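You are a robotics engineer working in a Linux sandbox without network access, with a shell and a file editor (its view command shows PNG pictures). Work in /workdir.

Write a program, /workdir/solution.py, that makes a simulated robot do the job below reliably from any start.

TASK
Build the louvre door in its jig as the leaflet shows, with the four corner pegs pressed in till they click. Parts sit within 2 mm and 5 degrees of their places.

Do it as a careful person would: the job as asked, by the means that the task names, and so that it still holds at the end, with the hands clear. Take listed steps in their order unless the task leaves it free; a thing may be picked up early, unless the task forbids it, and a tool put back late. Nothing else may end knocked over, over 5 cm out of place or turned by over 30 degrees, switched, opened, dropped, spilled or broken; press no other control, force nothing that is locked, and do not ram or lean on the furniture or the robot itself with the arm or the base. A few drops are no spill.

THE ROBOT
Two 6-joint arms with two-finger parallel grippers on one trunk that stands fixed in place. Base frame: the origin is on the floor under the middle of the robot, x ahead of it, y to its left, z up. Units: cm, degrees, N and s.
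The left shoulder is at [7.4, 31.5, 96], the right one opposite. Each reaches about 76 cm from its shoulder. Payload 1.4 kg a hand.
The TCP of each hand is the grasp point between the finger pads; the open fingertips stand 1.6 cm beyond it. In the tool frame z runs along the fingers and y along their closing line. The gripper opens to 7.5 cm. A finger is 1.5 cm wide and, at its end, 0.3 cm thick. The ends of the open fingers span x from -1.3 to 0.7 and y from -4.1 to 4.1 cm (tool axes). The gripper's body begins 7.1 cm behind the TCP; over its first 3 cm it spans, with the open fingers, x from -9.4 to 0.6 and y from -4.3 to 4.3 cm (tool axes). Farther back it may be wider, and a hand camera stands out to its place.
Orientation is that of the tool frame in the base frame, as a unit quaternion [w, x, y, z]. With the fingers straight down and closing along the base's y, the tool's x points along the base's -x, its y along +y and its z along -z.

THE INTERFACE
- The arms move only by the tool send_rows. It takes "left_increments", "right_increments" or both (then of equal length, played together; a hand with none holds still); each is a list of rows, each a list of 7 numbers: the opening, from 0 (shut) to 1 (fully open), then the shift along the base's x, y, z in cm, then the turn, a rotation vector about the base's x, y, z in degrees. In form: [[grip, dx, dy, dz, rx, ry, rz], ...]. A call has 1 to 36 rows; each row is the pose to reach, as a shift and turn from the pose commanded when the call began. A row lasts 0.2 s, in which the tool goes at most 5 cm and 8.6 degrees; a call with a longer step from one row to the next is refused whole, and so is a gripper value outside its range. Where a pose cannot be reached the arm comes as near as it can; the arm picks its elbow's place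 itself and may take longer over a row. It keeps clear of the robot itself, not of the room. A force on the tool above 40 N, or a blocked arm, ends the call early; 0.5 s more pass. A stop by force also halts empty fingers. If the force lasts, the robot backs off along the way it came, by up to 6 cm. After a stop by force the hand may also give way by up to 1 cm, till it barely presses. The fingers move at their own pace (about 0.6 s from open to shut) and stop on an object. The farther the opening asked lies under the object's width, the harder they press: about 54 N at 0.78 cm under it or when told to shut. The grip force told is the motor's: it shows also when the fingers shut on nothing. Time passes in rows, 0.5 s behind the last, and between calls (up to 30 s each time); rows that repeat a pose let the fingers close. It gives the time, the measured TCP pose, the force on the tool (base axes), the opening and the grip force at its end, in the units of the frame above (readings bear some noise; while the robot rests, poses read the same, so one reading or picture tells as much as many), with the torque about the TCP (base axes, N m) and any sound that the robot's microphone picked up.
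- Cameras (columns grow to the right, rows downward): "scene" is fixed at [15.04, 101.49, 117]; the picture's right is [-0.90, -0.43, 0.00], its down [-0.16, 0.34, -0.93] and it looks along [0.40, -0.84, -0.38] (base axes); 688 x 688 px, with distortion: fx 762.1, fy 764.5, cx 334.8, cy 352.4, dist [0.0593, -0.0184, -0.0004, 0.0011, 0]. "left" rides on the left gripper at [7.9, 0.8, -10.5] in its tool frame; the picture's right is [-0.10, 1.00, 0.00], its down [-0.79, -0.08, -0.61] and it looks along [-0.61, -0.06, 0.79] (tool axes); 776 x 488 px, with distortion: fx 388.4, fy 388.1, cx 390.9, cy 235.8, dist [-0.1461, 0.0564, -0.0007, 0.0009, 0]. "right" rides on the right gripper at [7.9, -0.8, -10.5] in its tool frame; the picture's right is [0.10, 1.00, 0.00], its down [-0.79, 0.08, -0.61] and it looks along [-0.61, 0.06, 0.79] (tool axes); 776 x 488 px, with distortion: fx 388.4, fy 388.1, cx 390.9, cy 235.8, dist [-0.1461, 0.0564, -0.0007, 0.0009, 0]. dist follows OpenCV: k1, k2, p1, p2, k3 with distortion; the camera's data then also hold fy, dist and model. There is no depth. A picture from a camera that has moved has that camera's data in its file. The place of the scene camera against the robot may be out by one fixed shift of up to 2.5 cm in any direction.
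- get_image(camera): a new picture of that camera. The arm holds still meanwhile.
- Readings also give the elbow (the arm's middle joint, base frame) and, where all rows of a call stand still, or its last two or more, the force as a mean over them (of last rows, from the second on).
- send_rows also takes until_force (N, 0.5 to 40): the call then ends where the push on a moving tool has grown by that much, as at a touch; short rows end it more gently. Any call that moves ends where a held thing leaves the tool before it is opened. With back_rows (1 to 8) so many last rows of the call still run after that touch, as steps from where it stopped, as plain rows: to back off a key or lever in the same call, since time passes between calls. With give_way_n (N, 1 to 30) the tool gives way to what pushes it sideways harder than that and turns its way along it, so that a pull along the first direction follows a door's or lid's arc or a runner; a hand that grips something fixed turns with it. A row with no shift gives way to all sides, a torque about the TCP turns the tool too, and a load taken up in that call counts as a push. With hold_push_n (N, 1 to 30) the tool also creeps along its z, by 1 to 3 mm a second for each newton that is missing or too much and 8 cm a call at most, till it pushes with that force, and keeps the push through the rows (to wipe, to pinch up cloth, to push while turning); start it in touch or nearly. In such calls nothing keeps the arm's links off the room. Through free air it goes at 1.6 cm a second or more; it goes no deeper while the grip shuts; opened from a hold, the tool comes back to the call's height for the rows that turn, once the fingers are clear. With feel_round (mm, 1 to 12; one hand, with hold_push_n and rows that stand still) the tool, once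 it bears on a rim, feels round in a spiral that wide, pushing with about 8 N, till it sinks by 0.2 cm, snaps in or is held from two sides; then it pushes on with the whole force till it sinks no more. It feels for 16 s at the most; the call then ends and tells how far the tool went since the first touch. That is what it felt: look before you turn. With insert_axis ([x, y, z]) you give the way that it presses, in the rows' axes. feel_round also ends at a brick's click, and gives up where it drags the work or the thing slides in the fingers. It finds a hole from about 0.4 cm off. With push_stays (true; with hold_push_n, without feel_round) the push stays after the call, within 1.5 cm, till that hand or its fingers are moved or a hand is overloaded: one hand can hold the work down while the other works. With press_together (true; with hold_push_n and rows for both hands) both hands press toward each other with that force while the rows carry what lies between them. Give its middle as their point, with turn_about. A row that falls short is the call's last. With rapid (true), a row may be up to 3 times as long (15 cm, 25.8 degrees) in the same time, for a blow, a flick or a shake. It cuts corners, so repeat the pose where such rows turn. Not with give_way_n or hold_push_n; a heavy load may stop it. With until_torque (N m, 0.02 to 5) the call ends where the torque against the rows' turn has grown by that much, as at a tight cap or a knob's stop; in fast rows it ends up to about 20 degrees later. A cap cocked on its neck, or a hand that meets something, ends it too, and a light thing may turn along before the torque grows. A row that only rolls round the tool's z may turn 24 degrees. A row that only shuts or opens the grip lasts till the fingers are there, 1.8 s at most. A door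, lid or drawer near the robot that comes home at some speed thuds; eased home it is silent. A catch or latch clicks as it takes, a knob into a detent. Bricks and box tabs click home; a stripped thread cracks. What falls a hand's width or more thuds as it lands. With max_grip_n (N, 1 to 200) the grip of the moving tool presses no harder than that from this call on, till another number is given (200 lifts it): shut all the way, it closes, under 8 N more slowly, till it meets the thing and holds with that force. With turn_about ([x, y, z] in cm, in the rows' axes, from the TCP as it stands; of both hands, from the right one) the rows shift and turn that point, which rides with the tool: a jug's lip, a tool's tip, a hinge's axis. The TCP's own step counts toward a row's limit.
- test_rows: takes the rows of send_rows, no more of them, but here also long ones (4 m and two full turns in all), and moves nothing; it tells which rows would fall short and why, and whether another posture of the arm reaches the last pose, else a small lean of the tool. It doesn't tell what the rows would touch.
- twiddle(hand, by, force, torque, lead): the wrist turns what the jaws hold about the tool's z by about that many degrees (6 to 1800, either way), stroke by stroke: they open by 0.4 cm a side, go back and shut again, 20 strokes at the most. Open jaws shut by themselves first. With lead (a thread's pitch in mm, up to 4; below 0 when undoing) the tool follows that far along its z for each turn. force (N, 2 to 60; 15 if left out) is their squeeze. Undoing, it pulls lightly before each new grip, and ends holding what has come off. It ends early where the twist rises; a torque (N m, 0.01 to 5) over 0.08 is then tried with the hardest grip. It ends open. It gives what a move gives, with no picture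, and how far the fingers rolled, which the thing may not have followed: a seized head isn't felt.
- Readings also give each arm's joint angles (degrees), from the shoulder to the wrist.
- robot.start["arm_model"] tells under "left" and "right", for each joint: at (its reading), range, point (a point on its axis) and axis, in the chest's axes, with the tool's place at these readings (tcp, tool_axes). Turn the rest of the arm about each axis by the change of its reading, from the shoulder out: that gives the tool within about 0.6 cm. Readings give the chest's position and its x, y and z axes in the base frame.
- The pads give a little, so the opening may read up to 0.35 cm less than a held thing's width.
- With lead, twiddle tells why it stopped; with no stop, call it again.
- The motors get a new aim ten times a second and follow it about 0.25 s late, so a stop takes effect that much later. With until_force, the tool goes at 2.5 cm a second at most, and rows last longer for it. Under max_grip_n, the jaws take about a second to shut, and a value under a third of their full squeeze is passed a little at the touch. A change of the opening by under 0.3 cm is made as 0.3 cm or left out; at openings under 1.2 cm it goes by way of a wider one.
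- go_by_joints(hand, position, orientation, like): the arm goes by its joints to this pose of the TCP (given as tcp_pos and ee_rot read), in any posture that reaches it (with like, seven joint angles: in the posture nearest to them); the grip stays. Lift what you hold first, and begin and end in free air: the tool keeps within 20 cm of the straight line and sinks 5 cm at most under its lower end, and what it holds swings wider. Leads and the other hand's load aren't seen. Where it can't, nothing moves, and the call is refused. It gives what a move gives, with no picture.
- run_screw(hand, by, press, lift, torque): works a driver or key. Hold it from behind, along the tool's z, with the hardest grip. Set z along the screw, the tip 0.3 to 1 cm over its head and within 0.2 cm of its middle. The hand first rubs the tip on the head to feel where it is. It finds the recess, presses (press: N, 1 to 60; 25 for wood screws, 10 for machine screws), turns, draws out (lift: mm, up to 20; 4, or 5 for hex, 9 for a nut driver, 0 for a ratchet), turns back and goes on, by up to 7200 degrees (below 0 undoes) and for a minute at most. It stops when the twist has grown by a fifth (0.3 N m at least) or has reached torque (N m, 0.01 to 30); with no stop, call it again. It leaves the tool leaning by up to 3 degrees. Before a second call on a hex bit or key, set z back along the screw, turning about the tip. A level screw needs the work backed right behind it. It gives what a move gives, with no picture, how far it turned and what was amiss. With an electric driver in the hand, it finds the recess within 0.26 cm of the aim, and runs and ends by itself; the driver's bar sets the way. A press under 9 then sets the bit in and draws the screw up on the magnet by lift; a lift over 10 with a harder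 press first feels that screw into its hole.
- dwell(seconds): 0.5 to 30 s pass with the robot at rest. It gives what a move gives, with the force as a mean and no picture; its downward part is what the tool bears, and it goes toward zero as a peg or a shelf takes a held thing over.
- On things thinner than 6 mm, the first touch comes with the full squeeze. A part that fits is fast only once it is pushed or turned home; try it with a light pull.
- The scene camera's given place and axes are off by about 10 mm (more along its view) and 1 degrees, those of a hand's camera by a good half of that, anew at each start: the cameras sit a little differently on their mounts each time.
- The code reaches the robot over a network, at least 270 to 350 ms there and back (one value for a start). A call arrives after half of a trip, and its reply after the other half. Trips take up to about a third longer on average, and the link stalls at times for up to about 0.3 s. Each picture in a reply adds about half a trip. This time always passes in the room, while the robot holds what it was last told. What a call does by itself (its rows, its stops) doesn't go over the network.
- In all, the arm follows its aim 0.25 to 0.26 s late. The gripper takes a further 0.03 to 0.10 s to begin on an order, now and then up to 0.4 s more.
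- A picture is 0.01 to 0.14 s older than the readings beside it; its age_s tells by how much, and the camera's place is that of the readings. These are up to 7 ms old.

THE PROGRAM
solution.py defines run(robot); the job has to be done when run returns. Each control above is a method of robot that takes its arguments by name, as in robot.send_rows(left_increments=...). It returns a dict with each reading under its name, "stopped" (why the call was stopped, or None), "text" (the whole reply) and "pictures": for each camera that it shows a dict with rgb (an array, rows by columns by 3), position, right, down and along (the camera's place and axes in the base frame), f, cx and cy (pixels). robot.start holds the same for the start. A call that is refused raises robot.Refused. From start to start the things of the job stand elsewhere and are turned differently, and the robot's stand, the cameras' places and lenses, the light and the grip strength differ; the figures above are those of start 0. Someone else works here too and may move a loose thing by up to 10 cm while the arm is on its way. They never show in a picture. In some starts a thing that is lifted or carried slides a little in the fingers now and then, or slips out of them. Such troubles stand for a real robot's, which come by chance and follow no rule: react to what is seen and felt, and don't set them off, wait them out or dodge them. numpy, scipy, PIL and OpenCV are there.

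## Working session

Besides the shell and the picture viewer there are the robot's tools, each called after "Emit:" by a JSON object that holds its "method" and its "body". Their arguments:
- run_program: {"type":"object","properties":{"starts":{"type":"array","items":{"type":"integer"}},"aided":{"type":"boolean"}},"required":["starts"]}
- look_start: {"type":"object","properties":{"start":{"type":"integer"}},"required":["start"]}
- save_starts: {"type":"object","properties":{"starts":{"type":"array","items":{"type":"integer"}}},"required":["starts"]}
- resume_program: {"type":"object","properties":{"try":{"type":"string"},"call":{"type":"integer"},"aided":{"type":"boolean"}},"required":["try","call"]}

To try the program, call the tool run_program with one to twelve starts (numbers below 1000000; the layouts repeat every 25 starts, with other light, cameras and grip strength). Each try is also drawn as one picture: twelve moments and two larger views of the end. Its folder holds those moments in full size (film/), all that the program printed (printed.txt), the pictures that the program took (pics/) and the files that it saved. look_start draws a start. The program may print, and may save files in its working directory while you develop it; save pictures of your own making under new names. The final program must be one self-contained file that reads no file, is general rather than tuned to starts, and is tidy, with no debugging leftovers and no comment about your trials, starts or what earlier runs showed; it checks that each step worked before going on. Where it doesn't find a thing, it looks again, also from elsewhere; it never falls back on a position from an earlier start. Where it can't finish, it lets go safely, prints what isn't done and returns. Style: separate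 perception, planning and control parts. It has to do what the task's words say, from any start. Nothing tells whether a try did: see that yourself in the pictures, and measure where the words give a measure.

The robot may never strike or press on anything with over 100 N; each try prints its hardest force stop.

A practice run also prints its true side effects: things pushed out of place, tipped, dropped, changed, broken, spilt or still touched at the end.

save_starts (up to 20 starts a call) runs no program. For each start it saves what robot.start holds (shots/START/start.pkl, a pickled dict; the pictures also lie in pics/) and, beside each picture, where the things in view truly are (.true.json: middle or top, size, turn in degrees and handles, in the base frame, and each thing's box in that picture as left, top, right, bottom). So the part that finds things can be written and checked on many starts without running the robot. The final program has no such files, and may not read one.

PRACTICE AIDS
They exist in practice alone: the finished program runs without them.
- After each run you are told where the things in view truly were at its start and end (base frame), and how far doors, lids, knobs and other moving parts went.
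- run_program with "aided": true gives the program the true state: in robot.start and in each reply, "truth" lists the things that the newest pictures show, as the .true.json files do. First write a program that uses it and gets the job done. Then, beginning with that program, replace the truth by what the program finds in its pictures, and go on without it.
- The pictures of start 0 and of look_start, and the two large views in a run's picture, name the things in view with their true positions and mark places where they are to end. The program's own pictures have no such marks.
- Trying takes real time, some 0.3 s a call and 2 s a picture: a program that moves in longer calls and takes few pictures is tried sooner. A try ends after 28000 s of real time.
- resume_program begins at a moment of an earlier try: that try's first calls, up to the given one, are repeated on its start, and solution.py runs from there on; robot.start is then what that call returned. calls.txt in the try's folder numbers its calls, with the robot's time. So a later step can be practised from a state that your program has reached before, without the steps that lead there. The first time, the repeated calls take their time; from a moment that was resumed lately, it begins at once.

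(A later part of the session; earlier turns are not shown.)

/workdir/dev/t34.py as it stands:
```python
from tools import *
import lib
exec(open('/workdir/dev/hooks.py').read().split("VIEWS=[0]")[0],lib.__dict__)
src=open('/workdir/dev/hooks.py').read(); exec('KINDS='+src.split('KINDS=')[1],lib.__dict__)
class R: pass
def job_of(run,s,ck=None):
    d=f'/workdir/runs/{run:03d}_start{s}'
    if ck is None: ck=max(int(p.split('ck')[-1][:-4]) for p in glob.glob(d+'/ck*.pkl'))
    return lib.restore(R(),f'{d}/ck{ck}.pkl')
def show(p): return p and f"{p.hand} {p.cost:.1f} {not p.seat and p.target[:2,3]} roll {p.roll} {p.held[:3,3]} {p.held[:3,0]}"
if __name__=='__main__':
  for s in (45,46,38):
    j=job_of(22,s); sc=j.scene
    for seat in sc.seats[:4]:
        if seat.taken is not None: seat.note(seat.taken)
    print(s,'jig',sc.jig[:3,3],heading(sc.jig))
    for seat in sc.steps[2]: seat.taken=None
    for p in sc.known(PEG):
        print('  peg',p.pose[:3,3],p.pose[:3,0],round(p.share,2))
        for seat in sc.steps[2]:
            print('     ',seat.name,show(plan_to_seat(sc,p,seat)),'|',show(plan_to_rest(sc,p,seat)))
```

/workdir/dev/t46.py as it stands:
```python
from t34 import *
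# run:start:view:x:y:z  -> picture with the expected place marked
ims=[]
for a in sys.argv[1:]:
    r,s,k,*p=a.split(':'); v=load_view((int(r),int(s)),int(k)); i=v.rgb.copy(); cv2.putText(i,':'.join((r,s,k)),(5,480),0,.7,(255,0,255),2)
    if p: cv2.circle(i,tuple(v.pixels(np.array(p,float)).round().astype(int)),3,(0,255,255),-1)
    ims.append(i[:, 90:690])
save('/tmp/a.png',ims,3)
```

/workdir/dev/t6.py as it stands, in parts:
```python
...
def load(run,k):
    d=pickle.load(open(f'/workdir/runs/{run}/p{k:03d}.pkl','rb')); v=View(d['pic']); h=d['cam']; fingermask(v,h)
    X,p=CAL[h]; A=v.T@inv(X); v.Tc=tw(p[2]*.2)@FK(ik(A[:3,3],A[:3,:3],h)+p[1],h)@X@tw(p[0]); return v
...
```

View /workdir/runs/050_start125/film.png

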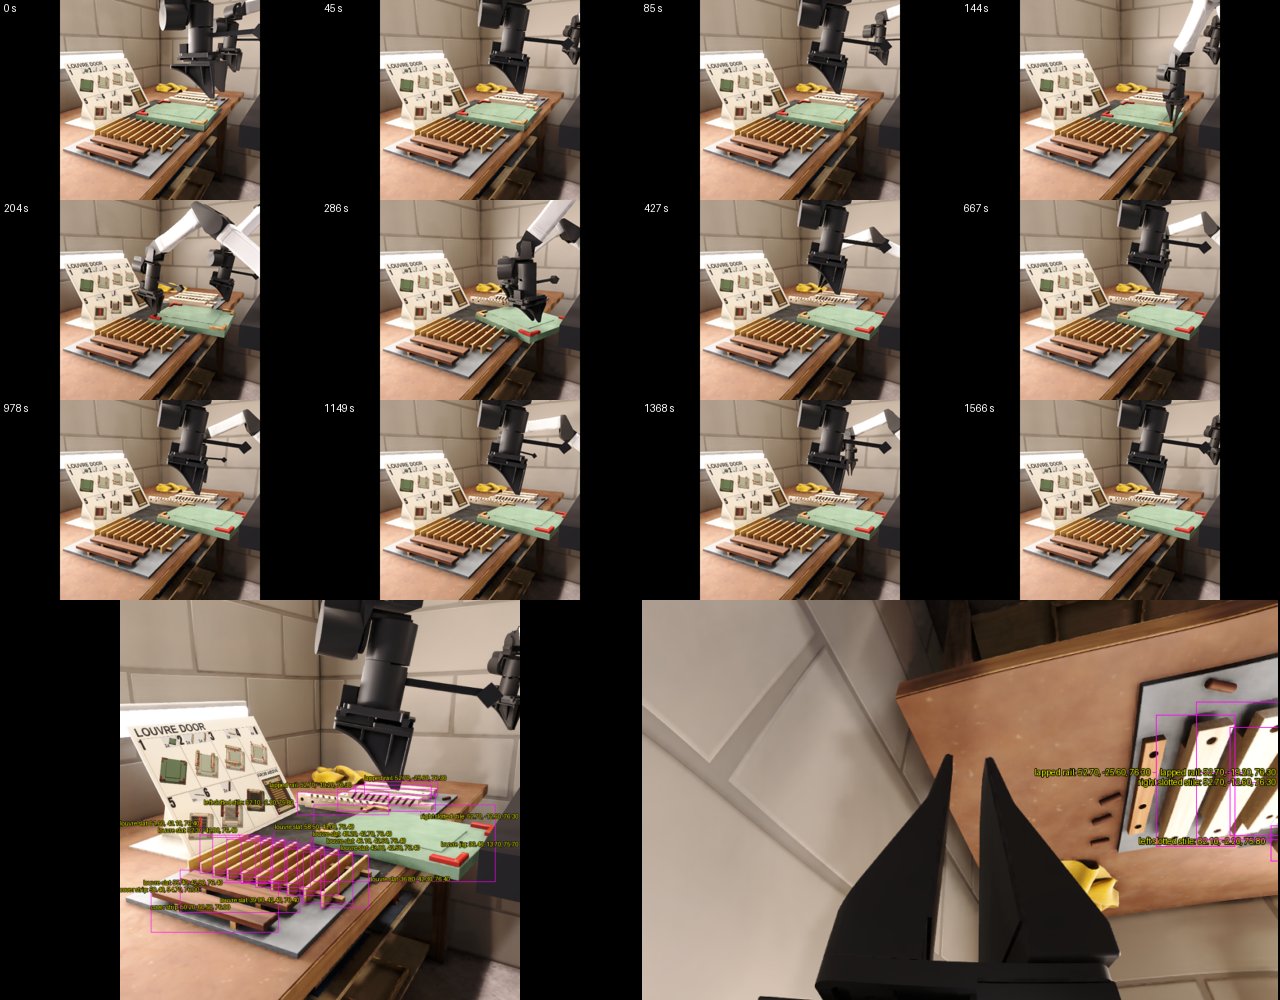

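```bash
cd /workdir/dev; grep -n "door v" ../runs/050_start125/log.txt | sed -n 11,24p | cut -c1-100; python - <<'EOF'
from t34 import *
for k in range(26,40):
    d=pickle.load(open(f'/workdir/runs/050_start125/v{k:03d}.pkl','rb')); print(k,d['call'],d['hand'],d['tool'][:3,3])
EOF
python t46.py 50:125:29 50:125:31 50:125:32 50:125:34 50:125:35 50:125:38
```

```text
31:[55]     door v25 n=127 s=0.76 [ 0.03 -0.09 -0.01  0.27  0.46 -0.23]
47:[77]     door v27 n=72 s=0.89 [ 0.28  0.29 -0.04  0.06  0.11 -0.29]
55:[95]     door v29 n=100 s=0.86 [ 0.05  0.08 -0.06  0.02  0.1  -0.11]
56:[100]     door v30 n=148 s=0.65 [ 0.02  0.27 -0.08  0.18  0.26  0.19]
62:[119]     door v32 n=81 s=0.89 [-0.15 -0.31  0.09 -0.06  0.11  0.1 ]
63:[124]     door v33 n=171 s=0.67 [ 0.12  0.09 -0.09  0.45  0.19  0.26]
68:[140]     door v35 n=74 s=0.88 [-0.02 -0.26 -0.25 -0.23  0.02  0.75]
79:[158]     door v37 n=195 s=0.74 [ 0.18  0.09 -0.08 -0.32  0.01  0.55]
26 75 left [30.91 18.57 98.62]
27 77 left [27.09  4.54 82.91]
28 91 left [30.63 19.26 98.89]
29 95 left [51.53 29.01 83.16]
30 100 right [29.09  2.92 83.11]
31 115 left [29.5  20.13 98.87]
32 119 left [49.54 31.76 82.94]
33 124 right [28.02  3.37 83.13]
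34 138 left [26.82 20.04 98.96]
35 140 left [25.96 31.7  83.04]
36 155 left [25.7  17.61 98.96]
37 158 right [49.21  1.88 83.16]
38 175 right [26.09  8.43 98.21]
39 177 right [50.13 -4.49 82.22]
```

View /tmp/a.png

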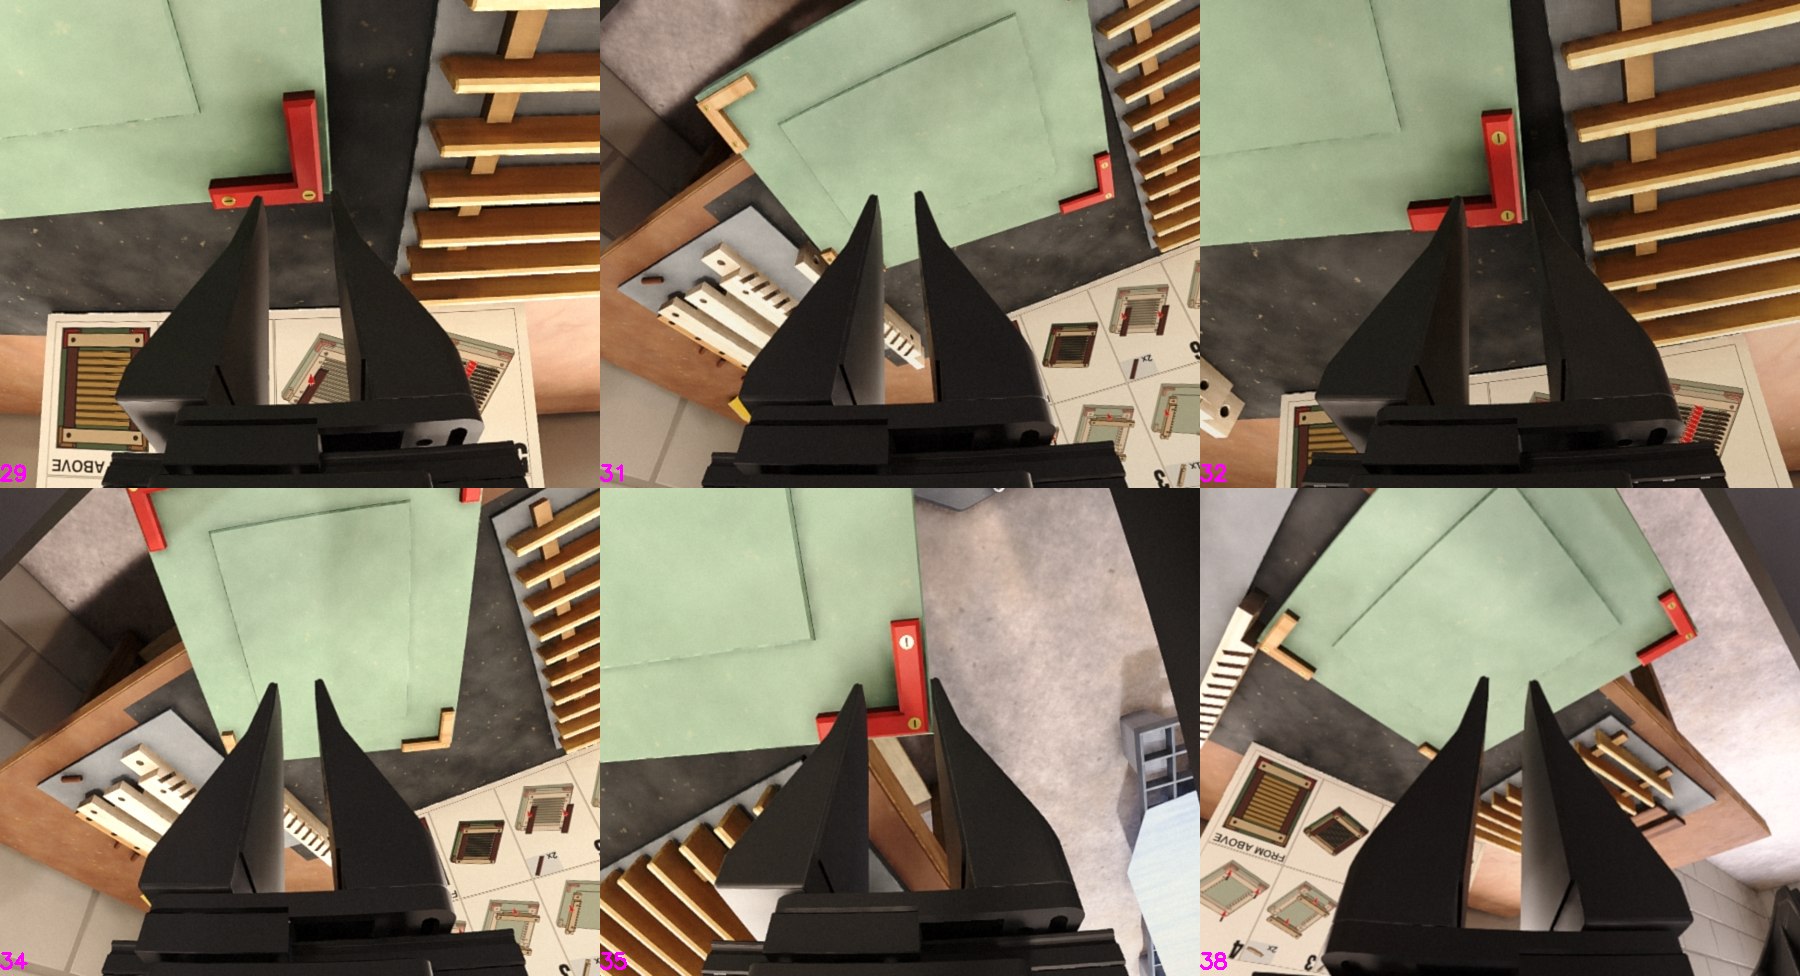

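```bash
cd /workdir; grep -n " jig \[\|turn\|STOP\|==" runs/050_start100/log.txt | grep -v "find jig" | cut -c1-150 | head -70; grep "^\[5[234][0-9]\]" runs/050_start100/log.txt | cut -c1-150 | tail -24
```

```text
30:[53]    jig [48.58 14.27] -175.9 miss 8.9
45:[78]    jig [39.91 15.55] -173.0 miss 1.1
54:[94]    turn -90 [39.2  15.77] 1.6 [-12.3  -12.19] [0.34 9.04] [array([-1., -1.]), array([-0.98, -0.87])]
55:[94]    turn -96 [39.2  16.77] 1.5 [-12.3  -12.19] [0.34 2.81] [array([-1., -1.]), array([-0.98, -0.87])]
58:[110]    turned left 1.32 [ 0.21  1.51  0.17 -2.8   0.15  0.6 ] [-2.9, 0.7, 6.0]
59:[111]    turned right 1.29 [ 0.56  1.93 -0.42 -2.93  2.88  1.94] [-4.6, -0.8, 5.5]
61:[119]    turn -13 [36.33 16.27] 1.6 [-15.19   9.3 ] [0.   2.13] [array([-1., -1.]), array([-1.  , -0.87])]
64:[135]    turned left 1.29 [ 0.3   1.33  0.13 -2.83  0.2   1.24] [-3.0, -0.2, 0.9]
65:[136]    turned right 1.29 [ 0.8   1.78 -0.71 -3.11  2.72  2.53] [0.1, 1.6, 4.6]
67:[144]    jig [34.07 15.84] -14.6 miss 5.9
78:[162] == left stile right cost 2.8 to rest [52.88 -4.6  76.33] roll 0 held [-2.45  0.    2.11] [-0.97  0.    0.26]
87:[184] == left stile left cost 0.3 to seat [35.42 12.46 78.26] roll 0 held [-2.47  0.    1.15] [-1.    0.   -0.09]
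107:[212] == right stile right cost 0.8 to seat [ 53.03 -10.97  76.37] roll 0 held [-2.51 -0.    1.57] [-1.    0.    0.09]
132:[241] == far rail right cost 2.4 to rest [ 53.3  -23.98  76.32] roll 0 held [-4.47  0.    2.19] [-0.98 -0.    0.17]
141:[261] == far rail left cost 0.4 to seat [35.09 12.56 78.26] roll 0 held [-4.46 -0.    0.97] [-1.    0.   -0.09]
162:[290] == near rail right cost 1.0 to seat [ 53.17 -17.59  76.28] roll 0 held [-4.47  0.    2.19] [-0.98 -0.    0.17]
213:[388] == far left peg right cost 9.6 to rest [ 38.29 -23.72  75.88] roll 0 held [-0.18 -0.    1.29] [0. 1. 0.]
222:[409] == far left peg left cost 3.7 to seat [30.38 16.58 77.33] roll 0 held [-0.34  0.    1.89] [-0.71  0.    0.71]
254:[453] == far right peg right cost 10.0 to rest [ 55.24 -34.15  74.94] roll 0 held [-0.08  0.    1.31] [ 0.97 -0.   -0.26]
263:[476] == far right peg left cost 3.7 to seat [30.19 16.67 77.34] roll 0 held [-0.34  0.    1.89] [-0.71  0.    0.71]
297:[521]    jig [36.74 16.29] -4.4 miss 7.8
317:[545]    STOP 545 stopped in row 3 (left hand): the arm was blocked; the commanded pose is now the measured one
319:[550]    jig [42.87 15.13] -4.2 miss 1.6
333:[570]    STOP 570 stopped in row 3 (left hand): the arm was blocked; the commanded pose is now the measured one
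335:[575]    jig [42.84 15.11] -4.1 miss 1.6
349:[596]    STOP 596 stopped in row 3 (left hand): the arm was blocked; the commanded pose is now the measured one
351:[601]    jig [42.87 15.08] -4.0 miss 1.5
365:[623]    STOP 623 stopped in row 3 (left hand): the arm was blocked; the commanded pose is now the measured one
367:[628] == near left peg right cost 11.6 to rest [ 59.71 -35.13  75.2 ] roll 0 held [0.19 0.   1.34] [ 0. -1. -0.]
376:[647] == near left peg left cost 3.5 to seat [37.23 12.6  77.35] roll 0 held [-0.34  0.    1.89] [-0.71 -0.    0.71]
407:[689] == near right peg right cost 16.5 to rest [ 66.27 -34.97  74.73] roll 0 held [ 0.47 -0.02  1.4 ] [ 0.  1. -0.]
418:[723] == near right peg left cost 0.6 to seat [36.75 12.23 77.72] roll 0 held [-0.34  0.    1.89] [ 0.71 -0.   -0.71]
450:[760] == slat 10 left cost 0.3 to seat [36.17 43.47 76.48] roll 0 held [-3.04 -0.    1.9 ] [-1.    0.   -0.09]
470:[788] == slat 1 left cost 0.4 to seat [39.23 43.63 76.52] roll 0 held [-3.  -0.   1.5] [-1.    0.   -0.09]
490:[816] == slat 2 left cost 0.4 to seat [42.31 43.75 76.38] roll 0 held [-3.   0.   1.5] [-1.   -0.   -0.09]
510:[843] == slat 3 left cost 0.4 to seat [45.43 43.83 76.55] roll 0 held [-3.   0.   1.5] [-1.    0.   -0.09]
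530:[870] == slat 4 left cost 0.4 to seat [48.53 44.05 76.43] roll 0 held [-3.   0.   1.5] [-1.    0.   -0.09]
550:[901] == slat 5 left cost 0.4 to seat [51.61 44.25 76.54] roll 0 held [-3.   0.   1.5] [-1.    0.   -0.09]
570:[929]    jig [42.79 15.19] -3.8 miss 1.6
585:[948]    STOP 948 stopped in row 3 (left hand): the arm was blocked; the commanded pose is now the measured one
587:[953]    jig [42.92 15.12] -3.7 miss 1.5
602:[973]    STOP 973 stopped in row 3 (left hand): the arm was blocked; the commanded pose is now the measured one
604:[978]    jig [42.97 15.06] -3.6 miss 1.4
618:[998]    STOP 998 stopped in row 3 (left hand): the arm was blocked; the commanded pose is now the measured one
620:[1003]    jig [42.98 15.06] -3.5 miss 1.4
634:[1022]    STOP 1022 stopped in row 3 (left hand): the arm was blocked; the commanded pose is now the measured one
636:[1027] == slat 6 left cost 0.4 to seat [54.7  44.41 76.52] roll 0 held [-3.   0.   1.5] [ 1.   -0.    0.09]
656:[1057] == slat 7 left cost 2.9 to seat [57.8  44.61 76.56] roll 10 held [-3.   -0.12  1.49] [ 1.   -0.    0.09]
677:[1088] == slat 8 left cost 4.6 to seat [60.92 44.79 76.56] roll 10 held [-2.97 -0.12  1.09] [ 0.97 -0.    0.26]
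698:[1120] == slat 9 left cost 5.7 to seat [63.96 45.1  76.59] roll 20 held [-2.99 -0.24  1.26] [ 0.98 -0.    0.17]
740:[1153] == left cover strip left cost 2.2 to seat [49.52 56.04 76.52] roll 0 held [-4.51  0.    1.72] [-1.    0.    0.09]
759:[1181] == right cover strip left cost 2.5 to seat [49.2  61.92 76.61] roll 0 held [-4.47  0.    2.16] [-0.98  0.    0.17]
790:[1213] == left cover strip left cost 2.1 to seat [43.65 24.79 80.38] roll 0 held [-4.5   0.    1.76] [-1.    0.    0.09]
[521]       in seat [(26, 0.74)]
[521]   RESULT far right peg v117 (26, 0.74, array([ 1.71,  0.  , -0.05, -0.04, -0.52, -0.55]), np.float64(-0.29))
[521] CHECKPOINT
[521]    jig [36.74 16.29] -4.4 miss 7.8
[524]     door v118 n=208 s=0.95 [ 0.19  0.15 -0.13  0.52  0.13 -0.32]
[527]    haul 0.0 [0. 0. 0.] [0. 0. 0.] [0.6, -0.5, -0.1]
[528]    haul 0.2 [ 1.48 -0.41  0.  ] [ 0.98 -0.27  0.  ] [-6.1, 0.4, 3.5]
[529]    haul 0.1 [ 3.34 -0.84  0.  ] [ 1.24 -0.29 -0.  ] [-9.4, 1.2, 2.7]
[530]    haul 0.1 [ 5.19 -1.3  -0.  ] [ 1.23 -0.3  -0.  ] [-9.7, 2.4, 4.7]
[531]    haul 0.0 [ 7.06 -1.84 -0.06] [ 1.25 -0.36 -0.04] [-13.1, 2.3, 2.9]
[532]    haul -0.0 [ 8.89 -2.41 -0.11] [ 1.22 -0.37 -0.03] [-12.1, 1.6, 1.4]
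[533]    haul 1.2 [ 8.86 -2.58 -0.18] [-0.02 -0.12 -0.05] [-10.3, 0.8, 3.9]
[534]    haul 1.8 [ 9.72 -2.68 -0.27] [ 0.57 -0.07 -0.06] [-10.4, 4.9, 1.8]
[535]    haul 3.6 [ 8.81 -2.45 -0.4 ] [-0.6   0.16 -0.08] [-8.8, 3.8, 0.2]
[536]    haul 3.7 [10.4  -2.51 -0.45] [ 1.06 -0.04 -0.03] [-14.3, 1.5, 4.7]
[537]    haul 5.9 [ 9.08 -2.05 -0.67] [-0.88  0.31 -0.15] [-9.3, 1.8, 1.7]
[538]    haul 6.0 [10.68 -1.92 -0.72] [ 1.07  0.09 -0.03] [-16.8, 1.7, 3.8]
[539]    haul 5.9 [12.58 -1.77 -0.78] [ 1.27  0.1  -0.04] [-18.1, 1.4, 5.2]
[540]    haul 5.9 [14.47 -1.62 -0.88] [ 1.26  0.1  -0.07] [-18.6, -0.4, 7.3]
[541]    haul 5.8 [16.44 -1.47 -1.02] [ 1.31  0.1  -0.09] [-19.5, -1.3, 5.4]
[542]    haul 5.7 [18.42 -1.31 -1.17] [ 1.32  0.1  -0.1 ] [-23.2, 0.2, 7.0]
[543]    haul 5.6 [20.37 -1.11 -1.35] [ 1.3   0.13 -0.12] [-22.5, -1.4, 7.9]
[544]    haul 5.5 [22.38 -0.92 -1.55] [ 1.34  0.13 -0.13] [-27.9, 0.4, 7.2]
[545]    STOP 545 stopped in row 3 (left hand): the arm was blocked; the commanded pose is now the measured one
```

```bash
cd /workdir; wc -l src/*.py; cat src/f_planning.py
```

```text
   144 src/a_geometry.py
   211 src/b_shapes.py
   143 src/c_arm.py
   285 src/d_perception.py
   222 src/e_parts.py
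   275 src/e_scene.py
   446 src/f_planning.py
   206 src/h_control.py
   184 src/i_scout.py
   268 src/j_handler.py
   148 src/k_job.py
  2532 total


# ======================================================================================
# Planning: clearances, routes, viewpoints
# ======================================================================================

HOVER, DRAW_BACK = 4.5, 10.0
FINGERTIPS = shift(z=FINGER_TIP)
UNDER_CHEST = CHEST + CHEST.moved(shift(z=-4.5))


def pointing(yaw=0.0, pitch=0.0, roll=0.0):
    """Fingers down with the camera on the -x side; a positive pitch lowers the camera's side."""
    return turn(z=yaw) @ turn(x=roll) @ turn(y=180 - pitch)


@functools.cache
def gripper_cloud(opening):
    """Balls that cover the gripper, its camera and the wrist: x, y, z and radius, in the tool frame."""
    balls = []
    along, rear, thick = np.array(FINGER_SECTIONS)[::-1].T
    for z in (1.6, 1.1, 0.6, 0.0, -0.6, -1.2, -2, -3, -4, -5, -6.1):
        back, out = np.interp(z, along, rear), np.interp(z, along, thick)
        balls += [(x, side * (opening / 2 + y), z, 0.05 * (FINGER_TIP - z))
                  for x in np.linspace(back, FINGER_FRONT, 4) for y in (0, out) for side in BOTH]
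    balls += [(x, y, z, 0.7) for x in (0.4, -3, -6, -9.2) for y in (-4.2, 0, 4.2) for z in (-7.2, -10)]
    balls += [(-4.4, 0, -13, 3.6), (-4.4, 0, -17, 5.5), (1, 0, -12, 1.0), (4.5, 0, -11.5, 1.2), (8.3, 0, -11, 2.1)]
    return np.array(balls)


def gripper_blocks(opening):
    """Boxes that cover the gripper, its camera and the wrist, in the tool frame."""
    blocks = Blocks.box((-9.6, -4.8, -22), (1, 4.8, -6.1)) + Blocks.box((0, -2, -13.5), (10.5, 2, -9))
    along, rear, thick = np.array(FINGER_SECTIONS)[::-1].T
    for side, z in itertools.product(BOTH, np.arange(-6.1, 1, 1.1)):
        blocks += Blocks.box((np.interp(z, along, rear), side * opening / 2, z),
                             (FINGER_FRONT, side * (opening / 2 + np.interp(z, along, thick)), z + 1.1))
    return blocks


def clearance(tool, opening, obstacles, load=None):
    """The least gap between the obstacles and the gripper, or the points that it carries."""
    balls = gripper_cloud(round(opening, 1))
    if load is not None:
        balls = np.vstack([balls, np.c_[load, np.zeros(len(load))]])
    return (obstacles.near(tool[:3, 3], 26).distance(apply(tool, balls[:, :3])) - balls[:, 3]).min()


def working_gap(scene, hand, tool, opening, obstacles):
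    """The clearance at a pose that is come to from above; the robot keeps off its chest by what its motors read."""
    gap = clearance(tool, opening, obstacles)
    if gap > 0 and clearance(tool, opening, UNDER_CHEST) < 4:
        return min(gap, clearance(scene.calibration.as_read(hand, tool), opening, UNDER_CHEST) - 0.8)
    return gap


def joint_path(hand, stations, step=3.5, swing=6.0):
    """Tool poses, one to a row, that pass through these joint angles."""
    path = []
    for start, end in zip(stations, stations[1:]):
        probes = [forward(hand, joints) for joints in np.linspace(start, end, 7)]
        moves = np.array([to_twist(inverse(a) @ b) for a, b in zip(probes, probes[1:])])
        rows = 6 * max(np.linalg.norm(moves[:, :3], axis=1).max() / step,
                       np.linalg.norm(moves[:, 3:], axis=1).max() / swing)
        path += [forward(hand, joints) for joints in np.linspace(start, end, int(rows) + 2)[1:]]
    return path


def routes(hand, start, end):
    """Ways from one pose to another, from the shortest to the widest."""
    def raised(tool, height, inward):
        joints = backward(hand, shift(z=height) @ tool)
        joints += np.array([0, -1, 1, 0, 0, 0]) * (inward + max(0, 28 - joints[2]) / 2)
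        return np.clip(joints, JOINT_LOW + 2, JOINT_HIGH - 2)

    first, last = backward(hand, start), backward(hand, end)
    yield joint_path(hand, [first, last])
    for height, inward in ((2, 0), (4, 0), (7, 0), (5, 6), (10, 0), (10, 10), (14, 20)):
        yield joint_path(hand, [first, raised(start, height, inward), raised(end, height, inward), last])


def viewpoints(target, distance, yaw, pitch=0.0, roll=0.0):
    """Tool poses whose camera sees the target above the fingertips, from the wanted one outward."""
    options = sorted(itertools.product(range(0, -181, -15), BOTH, range(-30, 51, 5), (1, 0.85, 0.7, 1.2)),
                     key=lambda o: (o[0] / 35) ** 2 + ((o[2] - pitch) / 15) ** 2 + ((o[3] - 1) / 0.2) ** 2)
    for aside, side, dip, share in options:
        eye_line = shift(*(share * distance * rot(y=-22) @ (0, 0, -1) - (7.9, 0, -10.5)))
        yield pose(target) @ pointing(yaw + side * aside, dip, roll) @ eye_line


# ======================================================================================
# Planning: how to take a part so that it can be put where it is wanted
# ======================================================================================

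@dataclasses.dataclass
class Plan:
    cost: float
    hand: str
    part: Part
    held: np.ndarray        # the part's pose in the tool frame
    width: float
    opening: float
    roll: float             # of the fingers against the part, as they meet it
    target: np.ndarray = None  # the part's pose in the jig's frame; none if it is to be handed over
    seat: Seat = None       # none if the part is only to be laid down
    has_slid: bool = False

    @property
    def points(self):
        return apply(self.held, np.vstack([self.part.kind.corners, self.part.kind.shape.points[::3]]))


def rest_frames(part):
    """Frames in the part whose z points up and whose y crosses it, each with the half width and the half height."""
    length, width, depth = part.kind.size
    if part.kind is not PEG:
        quarter = max(range(4), key=lambda k: (part.pose @ turn(x=90 * k))[2, 2] + 0.3 * (k == 0))
        return [(part.pose @ turn(x=90 * quarter) @ end, *((depth, width) if quarter % 2 else (width, depth)))
                for end in END_FOR_END]
    if abs(part.pose[2, 0]) > 0.7:
        return [(pose(part.pose[:3, 3], rot(z=yaw)), width, length) for yaw in range(0, 360, 15)]
    lying = part.pose @ turn(x=np.degrees(np.arctan2(-part.pose[2, 1], part.pose[2, 2])))
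    return [(lying @ turn(z=yaw), length if yaw % 180 else width, depth) for yaw in range(0, 360, 90)]


def grip_choices(kind, width, height, for_seat):
    """The pitches, the slants (roll and yaw) and the shifts along the part with which it may be met.

    A slat or a peg may be met at a slant; it turns square to the fingers as they shut.
    A lying peg is stood up by taking it with the hand leaning one way, and leaning the hand the other way.
    """
    pitches, square = range(-40, 41, 5), [(0, 0)]
    if kind is not PEG:
        rolls = (0, 10, -10, 20, -20, 27, -27, 33, -33) if width < 0.4 else (0,)
        if kind is SLAT and width > 0.4:
            return () if for_seat else pitches, [(0, 0), (6, 0), (-6, 0)], (0, -1.5, -3, -6, -9, 1.2, 3.5)
        return pitches, [(roll, 0) for roll in rolls], (0, -1.5, -3, -4.5, 1.2)
    if height > 1:
        return pitches, square, (0,)
    if for_seat:
        return (37, 41, 45) if width < 1 else (), square, (0.45,)
    if width > 1:
        return (*range(-30, 43, 6), 45, 48), [(0, 0), (0, 12), (0, -12)], (0,)
    return pitches, list(itertools.product((0, 12, -12), (0, 25, -25))), (0, 0.8, -0.8)


def grips(part, seat):
    """Ways to take the part from above, for this seat or for none.

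    Each entry is one pose of the part in the shut fingers, with its width and the ways to come by it: cost, tool pose, roll.
    """
    kind, for_seat = part.kind, seat is not None
    for frame, width, height in rest_frames(part):
        pitches, slants, changes = grip_choices(kind, width, height, for_seat)
        lowest = max(height - (seat or kind).grip_depth, 0.03 - height)
        ground = frame[2, 3] - height - (width * abs(frame[2, 1]) if kind is STRIP else 0)
        pivot = frame @ shift(z=0 if kind is PEG else (lowest + height) / 2)
        swings = np.array([pivot @ turn(z=yaw) @ turn(x=roll) @ inverse(pivot) for roll, yaw in slants])
        tips = np.array([(x, y * (width + 0.7), FINGER_TIP, 1) for x in (FINGER_FRONT, FINGER_REAR) for y in BOTH])
        lifts = (0, 0.2, 0.4) if kind is PEG and not for_seat and 0.15 < abs(part.pose[2, 0]) <= 0.7 else (0,)
        for pitch, change, lift in itertools.product(pitches, changes, lifts):
            corner = max(FINGER_FRONT * np.sin(np.radians(pitch)), FINGER_REAR * np.sin(np.radians(pitch)))
            ahead = 0.85 * np.sin(np.radians(pitch)) if kind is PEG and width > 1 else -kind.grip_offset
            square = frame @ shift(ahead - change, 0, lowest + corner + lift) @ pointing(0, pitch) @ inverse(FINGERTIPS)
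            tools = swings @ square
            tools[:, 2, 3] += np.maximum(0, ground + 0.03 - (tools[:, 2] @ tips.T).min(1))
            cost = ((pitch + 5) / 20) ** 2 + (change / min(1.5, kind.size[0] / 2.5)) ** 2 + 12 * lift
            if kind is PEG and width > 1:  # taken by its ends, a peg that leans on something tips up
                cost += 1 + (part.pose[2, 0] / 0.09) ** 2
            if kind is PEG and for_seat and height < 1:
                cost = (45 - pitch) / 8
            yield inverse(square) @ part.pose, 2 * width, cost + np.abs(slants) @ (1 / 4, 1 / 6), tools, np.array(slants)[:, 0]


def reach_costs(calibration, hand, tools):
    """The cost of working near the joints' limits at these poses and just above them."""
    room = np.minimum(calibration.room(hand, tools), calibration.room(hand, shift(z=3) @ tools))
    stretch = np.linalg.norm(tools[..., :3, 3] - arm_base(hand), axis=-1) / 300
    return np.where((room > 3) & (tools[..., 2, 2] < -0.5), (np.maximum(14 - room, 0) / 5) ** 2 + stretch, np.inf)


def gap_cost(gap):
    return np.inf if gap < 0.02 else 8 * max(0, 0.45 - gap)


def picks(scene, part, hand, seat, obstacles):
    """For each pose of the part in the shut fingers, the best way to come by it; the plans have no target yet."""
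    for hold, width, costs, tools, rolls in grips(part, seat):
        costs, best = costs + reach_costs(scene.calibration, hand, tools), None
        for failed in scene.failed_grips:
            costs += 4 * np.exp(-np.square((tools - failed) / (0.35, 0.35, 0.35, 3)).sum((1, 2)))
        for k in np.argsort(costs):
            if costs[k] >= (best.cost if best else np.inf):
                break
            gaps = [(working_gap(scene, hand, tools[k], width + 2 * margin, obstacles), margin) for margin in (0.7, 0.5, 0.3)]
            gap, margin = max(gaps, key=lambda entry: min(entry[0] + 0.1, entry[1]))
            if (cost := costs[k] + gap_cost(gap)) < (best.cost if best else np.inf):
                best = Plan(cost, hand, part, inverse(tools[k]) @ part.pose, width, width + 2 * margin, rolls[k])
        if best:
            yield best, hold


def best_delivery(scene, hand, options, targets, extras, seat, obstacles, limit=np.inf):
    """The best of these ways to take a part, with the best of these poses in the jig's frame to bring it to; or None."""
    if not options:
        return None
    best, places = None, np.array(targets)[None] @ inverse(np.array([hold for _, hold in options]))[:, None]
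    total = reach_costs(scene.calibration, hand, scene.jig @ places) / (2 if seat else 1)
    total += np.array([plan.cost for plan, _ in options])[:, None] + extras
    for k, t in np.transpose(np.unravel_index(np.argsort(total, None)[:3000], total.shape)):
        plan = options[k][0]
        if total[k, t] >= limit:
            break
        gap = working_gap(scene, hand, scene.jig @ places[k, t], plan.width + 0.6, obstacles)
        cost = total[k, t] + gap_cost(gap + 0.8 * (plan.part.kind is SLAT))
        if seat and cost < limit:
            cost += reach_costs(scene.calibration, hand, scene.jig @ seat.stations(places[k, t])[:2]).max()
        if cost < limit:
            best, limit = dataclasses.replace(plan, cost=cost, target=targets[t], seat=seat), cost
    return best


def best_plan(scene, part, targets, extras=0, seat=None, without=()):
    """The best way to move a part to one of these poses in the jig's frame with one grip, or None."""
    obstacles, best = scene.obstacles(part, *without), None
    for hand in HANDS:
        options = list(picks(scene, part, hand, seat, obstacles))
        best = best_delivery(scene, hand, options, targets, extras, seat, obstacles, best.cost if best else np.inf) or best
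    return best


def plan_to_seat(scene, part, seat, without=()):
    """The camera comes very low when a lying peg is taken for its seat; only over the jig is that known to be safe.

    A strip that leans on its dowels can be held by a corner only.
    """
    risk = 12 * (part.kind is PEG and not scene.over_jig(part.pose))
    risk += 10 * (part.kind is STRIP and tilt(part.pose) > 20)
    return best_plan(scene, part, seat.poses, risk, seat, without)


def meeting_costs(calibration, hand, tools):
    """The cost of meeting the other hand at these poses, from straight behind them and with the wrist on its own side."""
    room = np.minimum(calibration.room(hand, tools), calibration.room(hand, tools @ shift(z=-DRAW_BACK)))
    wrists = tools[:, :3, 3] - tools[:, :3, :3] @ WRIST_TO_TCP
    fine = (room > 6) & (wrists[:, 1] * SIDE[hand] > 7) & (wrists[:, 0] > 24) & (wrists[:, 2] > 92)
    return np.where(fine, (np.maximum(25 - room, 0) / 12) ** 2 + (1 + tools[:, 2, 2]) / 2, np.inf)


def plan_hand_over(scene, load, seat):
    """The other hand's plan to take a held part over in the air and bring it to this seat, or None."""
    kind, taker, giver = load.part.kind, OTHER[load.hand], gripper_blocks(load.width + 1.6)
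    places = np.tile(np.eye(4), (12000, 1, 1))
    places[:, :3, :3] = Rotation.random(len(places), random_state=0).as_matrix()
    places[:, :3, 3] = RANDOM.uniform((32, -5, 94), (44, 5, 100), (len(places), 3))
    giving = meeting_costs(scene.calibration, load.hand, places @ inverse(load.held))
    places, giving, options = places[giving < np.inf], giving[giving < np.inf], []
    for (grip, width, costs, _, _), same in itertools.product(grips(Part(kind, np.eye(4), None), seat), kind.symmetries[::2]):
        hold = grip @ same
        gap = min(clearance(load.held @ inverse(hold) @ shift(z=-back), width + 1.8, giver) for back in (0, 2, HOVER))
        if costs[0] < 5 and gap > 0.5 and len(places):
            total = costs[0] + giving + meeting_costs(scene.calibration, taker, places @ inverse(hold)) + max(0, 1.5 - gap)
            options.append((Plan(total.min(), taker, Part(kind, places[total.argmin()], None), hold, width, width + 1.8, 0), hold))
    return best_delivery(scene, taker, options, seat.poses, 0, seat, scene.obstacles(load.part))


def plans_by_hand_over(scene, part, seat):
    """Ways to take a part so that the other hand can take it over."""
    for hand in HANDS:
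        options = sorted(picks(scene, part, hand, None, scene.obstacles(part)), key=lambda option: option[0].cost)
        for plan, hold in options[:12:4]:
            if onward := plan_hand_over(scene, dataclasses.replace(plan, held=hold), seat):
                yield dataclasses.replace(plan, cost=plan.cost + onward.cost + 3)
                break


def spare_place(scene, load):
    """A handy place to put a part down: the first slot of the rack that is free, or where the first stile lay."""
    kind = load.part.kind
    if kind is SLAT:
        places = [place for place in scene.vacated[SLAT] if scene.loose().distance(place[None, :3, 3])[0] > 0.8][:1]
    else:
        first, (place, *_) = next(iter(scene.vacated.items()))
        places = [level(place, place[2, 3] - first.size[2] - kind.shape.points[:, 2].min()) @ shift(x) @ turn(z=yaw)
                  for x in (-5, 0, 5) for yaw in (0, 15, -15)]
    places = np.array([place @ same for place in places for same in kind.symmetries])
    return places[np.argmin(reach_costs(scene.calibration, load.hand, places @ inverse(load.held)))]


def resting_places(kind):
    """Where a part can be laid down on the jig's panel for a new grip."""
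    if kind is PEG:
        return [shift(x, y, PANEL + PegShape.RADIUS) @ turn(z=yaw)
                for x in (-6, -2, 2, 6) for y in (-3.5, 0, 3.5) for yaw in range(0, 180, 30)]
    if kind in (RAIL, LEFT_STILE, RIGHT_STILE):
        return [shift(x, y, PANEL + kind.size[2]) @ end
                for x in (0, 1.5, -1.5) for y in (0, 3.5, -3.5) for end in END_FOR_END[:3 - len(kind.symmetries)]]
    return []


def ways_on(scene, seat):
    """The poses in which a part for this seat can be laid down, and the cost of the way on from each of them."""
    kind, others = seat.kind, scene.known(seat.kind)
    obstacles, ways = scene.obstacles(*others), []
    for place in resting_places(kind):
        resting = Part(kind, scene.jig @ place, None)
        if obstacles.distance(apply(shift(z=0.5) @ resting.pose, kind.corners)).min() > 0.35 \
                and (plan := plan_to_seat(scene, resting, seat, others)):
            ways += [(place @ same, plan.cost + 1.2) for same in kind.symmetries]
    return zip(*ways) if ways else ((), ())


def plan_next(scene, seat):
    """The next move for this seat; a part that lies on the jig comes first, since it is in the way."""
    parts = scene.known(seat.kind)
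    return plan_move(scene, seat, [part for part in parts if scene.over_jig(part.pose)]) or plan_move(scene, seat, parts)


def plan_move(scene, seat, parts):
    """The cheapest move that brings one of these parts to this seat, or on its way there."""
    for pushed_aside in ((), parts) if seat.kind is PEG else ((),):
        plans = [plan for part in parts if (plan := plan_to_seat(scene, part, seat, pushed_aside))]
        if parts and min((plan.cost for plan in plans), default=np.inf) > (6 if seat.kind is PEG else 2):
            targets, onward = ways_on(scene, seat)
            plans += [plan for part in parts if targets and (plan := best_plan(scene, part, targets, onward, None, pushed_aside))]
        if seat.kind is not PEG and min((plan.cost for plan in plans), default=np.inf) > 9:
            plans += [plan for part in parts[:3] for plan in plans_by_hand_over(scene, part, seat)]
        if plans:
            return min(plans, key=lambda plan: plan.cost)
    return None


def centred(kind, held):
    """A part's pose in the tool frame once the fingers have shut on it."""
    across = max(held[:3, :3].T, key=lambda axis: abs(axis[1]))
    if kind is PEG and abs(held[1, 0]) < 0.7:
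        across = np.cross(held[:3, 0], np.cross((0, 1, 0), held[:3, 0]))
    swing = Rotation.align_vectors([(0, 1, 0)], [across * np.sign(across[1])])[0].as_matrix()
    square = shift(z=1) @ pose(matrix=swing) @ shift(z=-1) @ held
    return shift(y=-square[1, 3]) @ square


# ======================================================================================
# Planning: pressing, and shifting and turning the jig
# ======================================================================================

CORNER_WIDTH = 1.19
JIG_CORNERS = [shift(x * end, y * side, 0.2) @ turn(z=yaw)
               for x, y, yaw in ((15.19, 9.3, 90), (12.3, 12.19, 0)) for end in BOTH for side in BOTH]


def press_poses(scene, point):
    """Hands and tool poses in the jig's frame, best first, whose shut fingertips bear on this point of it."""
    options = list(itertools.product(range(0, 360, 15), range(0, 46, 5)))
    tools = np.array([shift(*point) @ pointing(yaw, pitch) @ inverse(FINGERTIPS) for yaw, pitch in options])
    costs = [((np.array(options)[:, 1] - 5) / 12) ** 2 + reach_costs(scene.calibration, hand, scene.jig @ tools)
             + reach_costs(scene.calibration, hand, shift(z=-4) @ scene.jig @ tools) for hand in HANDS]
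    obstacles = scene.obstacles()
    for h, k in np.transpose(np.unravel_index(np.argsort(costs, None), np.shape(costs))):
        if costs[h][k] < np.inf and working_gap(scene, HANDS[h], shift(z=2) @ scene.jig @ tools[k], 0, obstacles) > 1.2:
            yield HANDS[h], tools[k]


def jig_handles(scene):
    """Where the jig can be held: frames in it whose y crosses the handle at the fingertips, and the handle's width."""
    stiles, rails, _, _, strips = scene.steps
    handles = [(corner, CORNER_WIDTH) for corner in JIG_CORNERS[:4]]
    handles += [(seat.taken @ shift(x, 0, 0.2), 3.6) for seat in stiles if seat.taken is not None for x in (-7, 0)]
    handles += [(seat.taken @ shift(z=z), 3.6) for seat in rails if seat.taken is not None for z in (-0.3, 0.5)]
    return [(frame @ end, width) for frame, width in handles for end in END_FOR_END]


def working_place(scene, seat):
    """The nearest place for the jig at which the arms reach this seat, and it can't tip over the bench's edge."""
    (x, y), first_jig = scene.jig[:2, 3], scene.first_jig
    square = 90 * round(heading(scene.jig) / 90)
    y = y if square else np.clip(y, first_jig[1, 3] - 1.2, first_jig[1, 3] + 1.2)
    nearest, farthest = 36.7, min(39.8 + abs(y) / 3, 38 + 0.38 * abs(abs(y) - 9.7))
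    if seat.kind in (SLAT, STRIP) or seat.kind is PEG and (scene.jig @ seat.pose)[0, 3] < x:
        nearest = max([nearest, first_jig[0, 3] - 9] + [tray.pose[0, 3] - 9 for tray in scene.known(TRAY)])
    if seat.kind in (SLAT, STRIP):
        nearest, farthest = max(nearest, 39.6 * (seat.kind is SLAT)), 44
    return shift(max(min(x, farthest), nearest), y, JIG_FLOOR) @ turn(z=square + np.clip(heading(scene.jig) - square, -4, 4))


def jig_miss(place, goal):
    corners = [(16 * end, 13 * side, 0) for end in BOTH for side in BOTH]
    return np.linalg.norm(apply(place, corners) - apply(goal, corners), axis=1).max()


def plan_haul(scene, goal, hands):
    """The stroke that brings the jig nearest to the goal: hand, tool pose in the jig's frame, opening, last tool pose; or None."""
    obstacles, strokes = scene.obstacles(), []
    for (frame, width), pitch, share in itertools.product(jig_handles(scene), (0, -15, 15, 30), (1, 0.55)):
        tool = frame @ shift(z=0.012 * abs(pitch)) @ pointing(0, pitch) @ inverse(FINGERTIPS)
        start, end = scene.jig @ tool, between(scene.jig, goal, share) @ tool
        lever, way = np.cross((0, 0, 1), (start - scene.jig)[:3, 3]), (end - start)[:3, 3]
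        slide = np.linalg.solve(np.eye(3) + np.outer(lever, lever) / 15 ** 2, way)
        yaw = np.degrees(lever @ slide / 15 ** 2)
        miss = jig_miss(shift(*slide) @ scene.jig @ turn(z=yaw), goal)
        strokes += [(miss + abs(pitch) / 40 - frame[2, 3] * (frame[2, 3] < 1.5) / 5
                     + reach_costs(scene.calibration, hand, np.array([start, end])).sum() / 3, hand, tool, width, end)
                    for hand in hands]
    for cost, hand, tool, width, end in sorted(strokes, key=lambda stroke: stroke[0]):
        for margin in (0.6, 0.25):
            if cost < np.inf and working_gap(scene, hand, scene.jig @ tool, width + 2 * margin, obstacles) > 0.05 \
                    and working_gap(scene, hand, end, width + 2 * margin, scene.fixtures) > 0.5:
                return hand, tool, width + 2 * margin, end
    return None


def carrying_grip(scene, hand, corner, way):
    """The cost and the tool's poses for holding this corner while the jig goes this way; it may swivel in the fingers."""
    paths, costs, obstacles = [], [], scene.fixtures + scene.loose()
    for end, first, last in itertools.product(END_FOR_END, (-15, 0, 10, 20), (-15, 0, 10, 20, 30)):
        paths.append(way @ [corner @ end @ shift(z=0.012 * abs(pitch)) @ pointing(0, pitch) @ inverse(FINGERTIPS)
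                            for pitch in np.linspace(first, last, len(way))])
        room = scene.calibration.room(hand, paths[-1]).min()
        costs.append((max(0, 18 - room) / 5) ** 2 + (abs(first) + abs(last - first)) / 15 if room > 3 else np.inf)
    for k in np.argsort(costs):
        if costs[k] < np.inf and all(working_gap(scene, hand, tool, CORNER_WIDTH + 1.2, obstacles) > 0.3 for tool in paths[k]):
            return costs[k], paths[k]
    return np.inf, None


def plan_turn(scene):
    """How both hands lift the jig by opposite corners and give it about a quarter turn toward the leaflet's view of it.

    Gives the poses of each hand's tool on the way, or None.
    """
    def free_round(place):
        return min(loose.distance(apply(place, JIG.points)).min(), 1.6)

    loose, best, least = scene.loose(), None, np.inf
    shares, heights = np.r_[0, 0, 0, np.linspace(0, 1, 24), 1, 1, 1, 1], np.r_[0, 1, 2, 3.5 + 4 * np.sin(np.linspace(0, np.pi, 24)), 2.5, 1.5, 0.5, 0]
    for square, askew in itertools.product((90, -90) if abs(heading(scene.jig)) > 135 else (0,), (0, 6, -6, 13, -13, 20, -20)):
        end = max((shift(scene.jig[0, 3] - 0.7, scene.first_jig[1, 3] + y, JIG_FLOOR) @ turn(z=square + askew)
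                   for y in sorted(np.arange(-4, 4.1, 0.5), key=abs)), key=free_round)
        way = np.array([shift(z=height) @ between(scene.jig, end, share) for share, height in zip(shares, heights)])
        for corner in JIG_CORNERS:
            if (way @ corner - way)[:, 1, 3].min() > 2:
                costs, paths = zip(*(carrying_grip(scene, hand, half @ corner, way) for hand, half in zip(HANDS, END_FOR_END)))
                if (cost := sum(costs) + abs(askew) / 8 + 10 * (1.6 - free_round(end))) < least:
                    best, least = dict(zip(HANDS, paths)), cost
                    LOG("   turn", square + askew, end[:2, 3], round(free_round(end), 1), corner[:2, 3], np.array(costs), [path[[0, -1], 2, 2] for path in paths])  # dev
    return best
```

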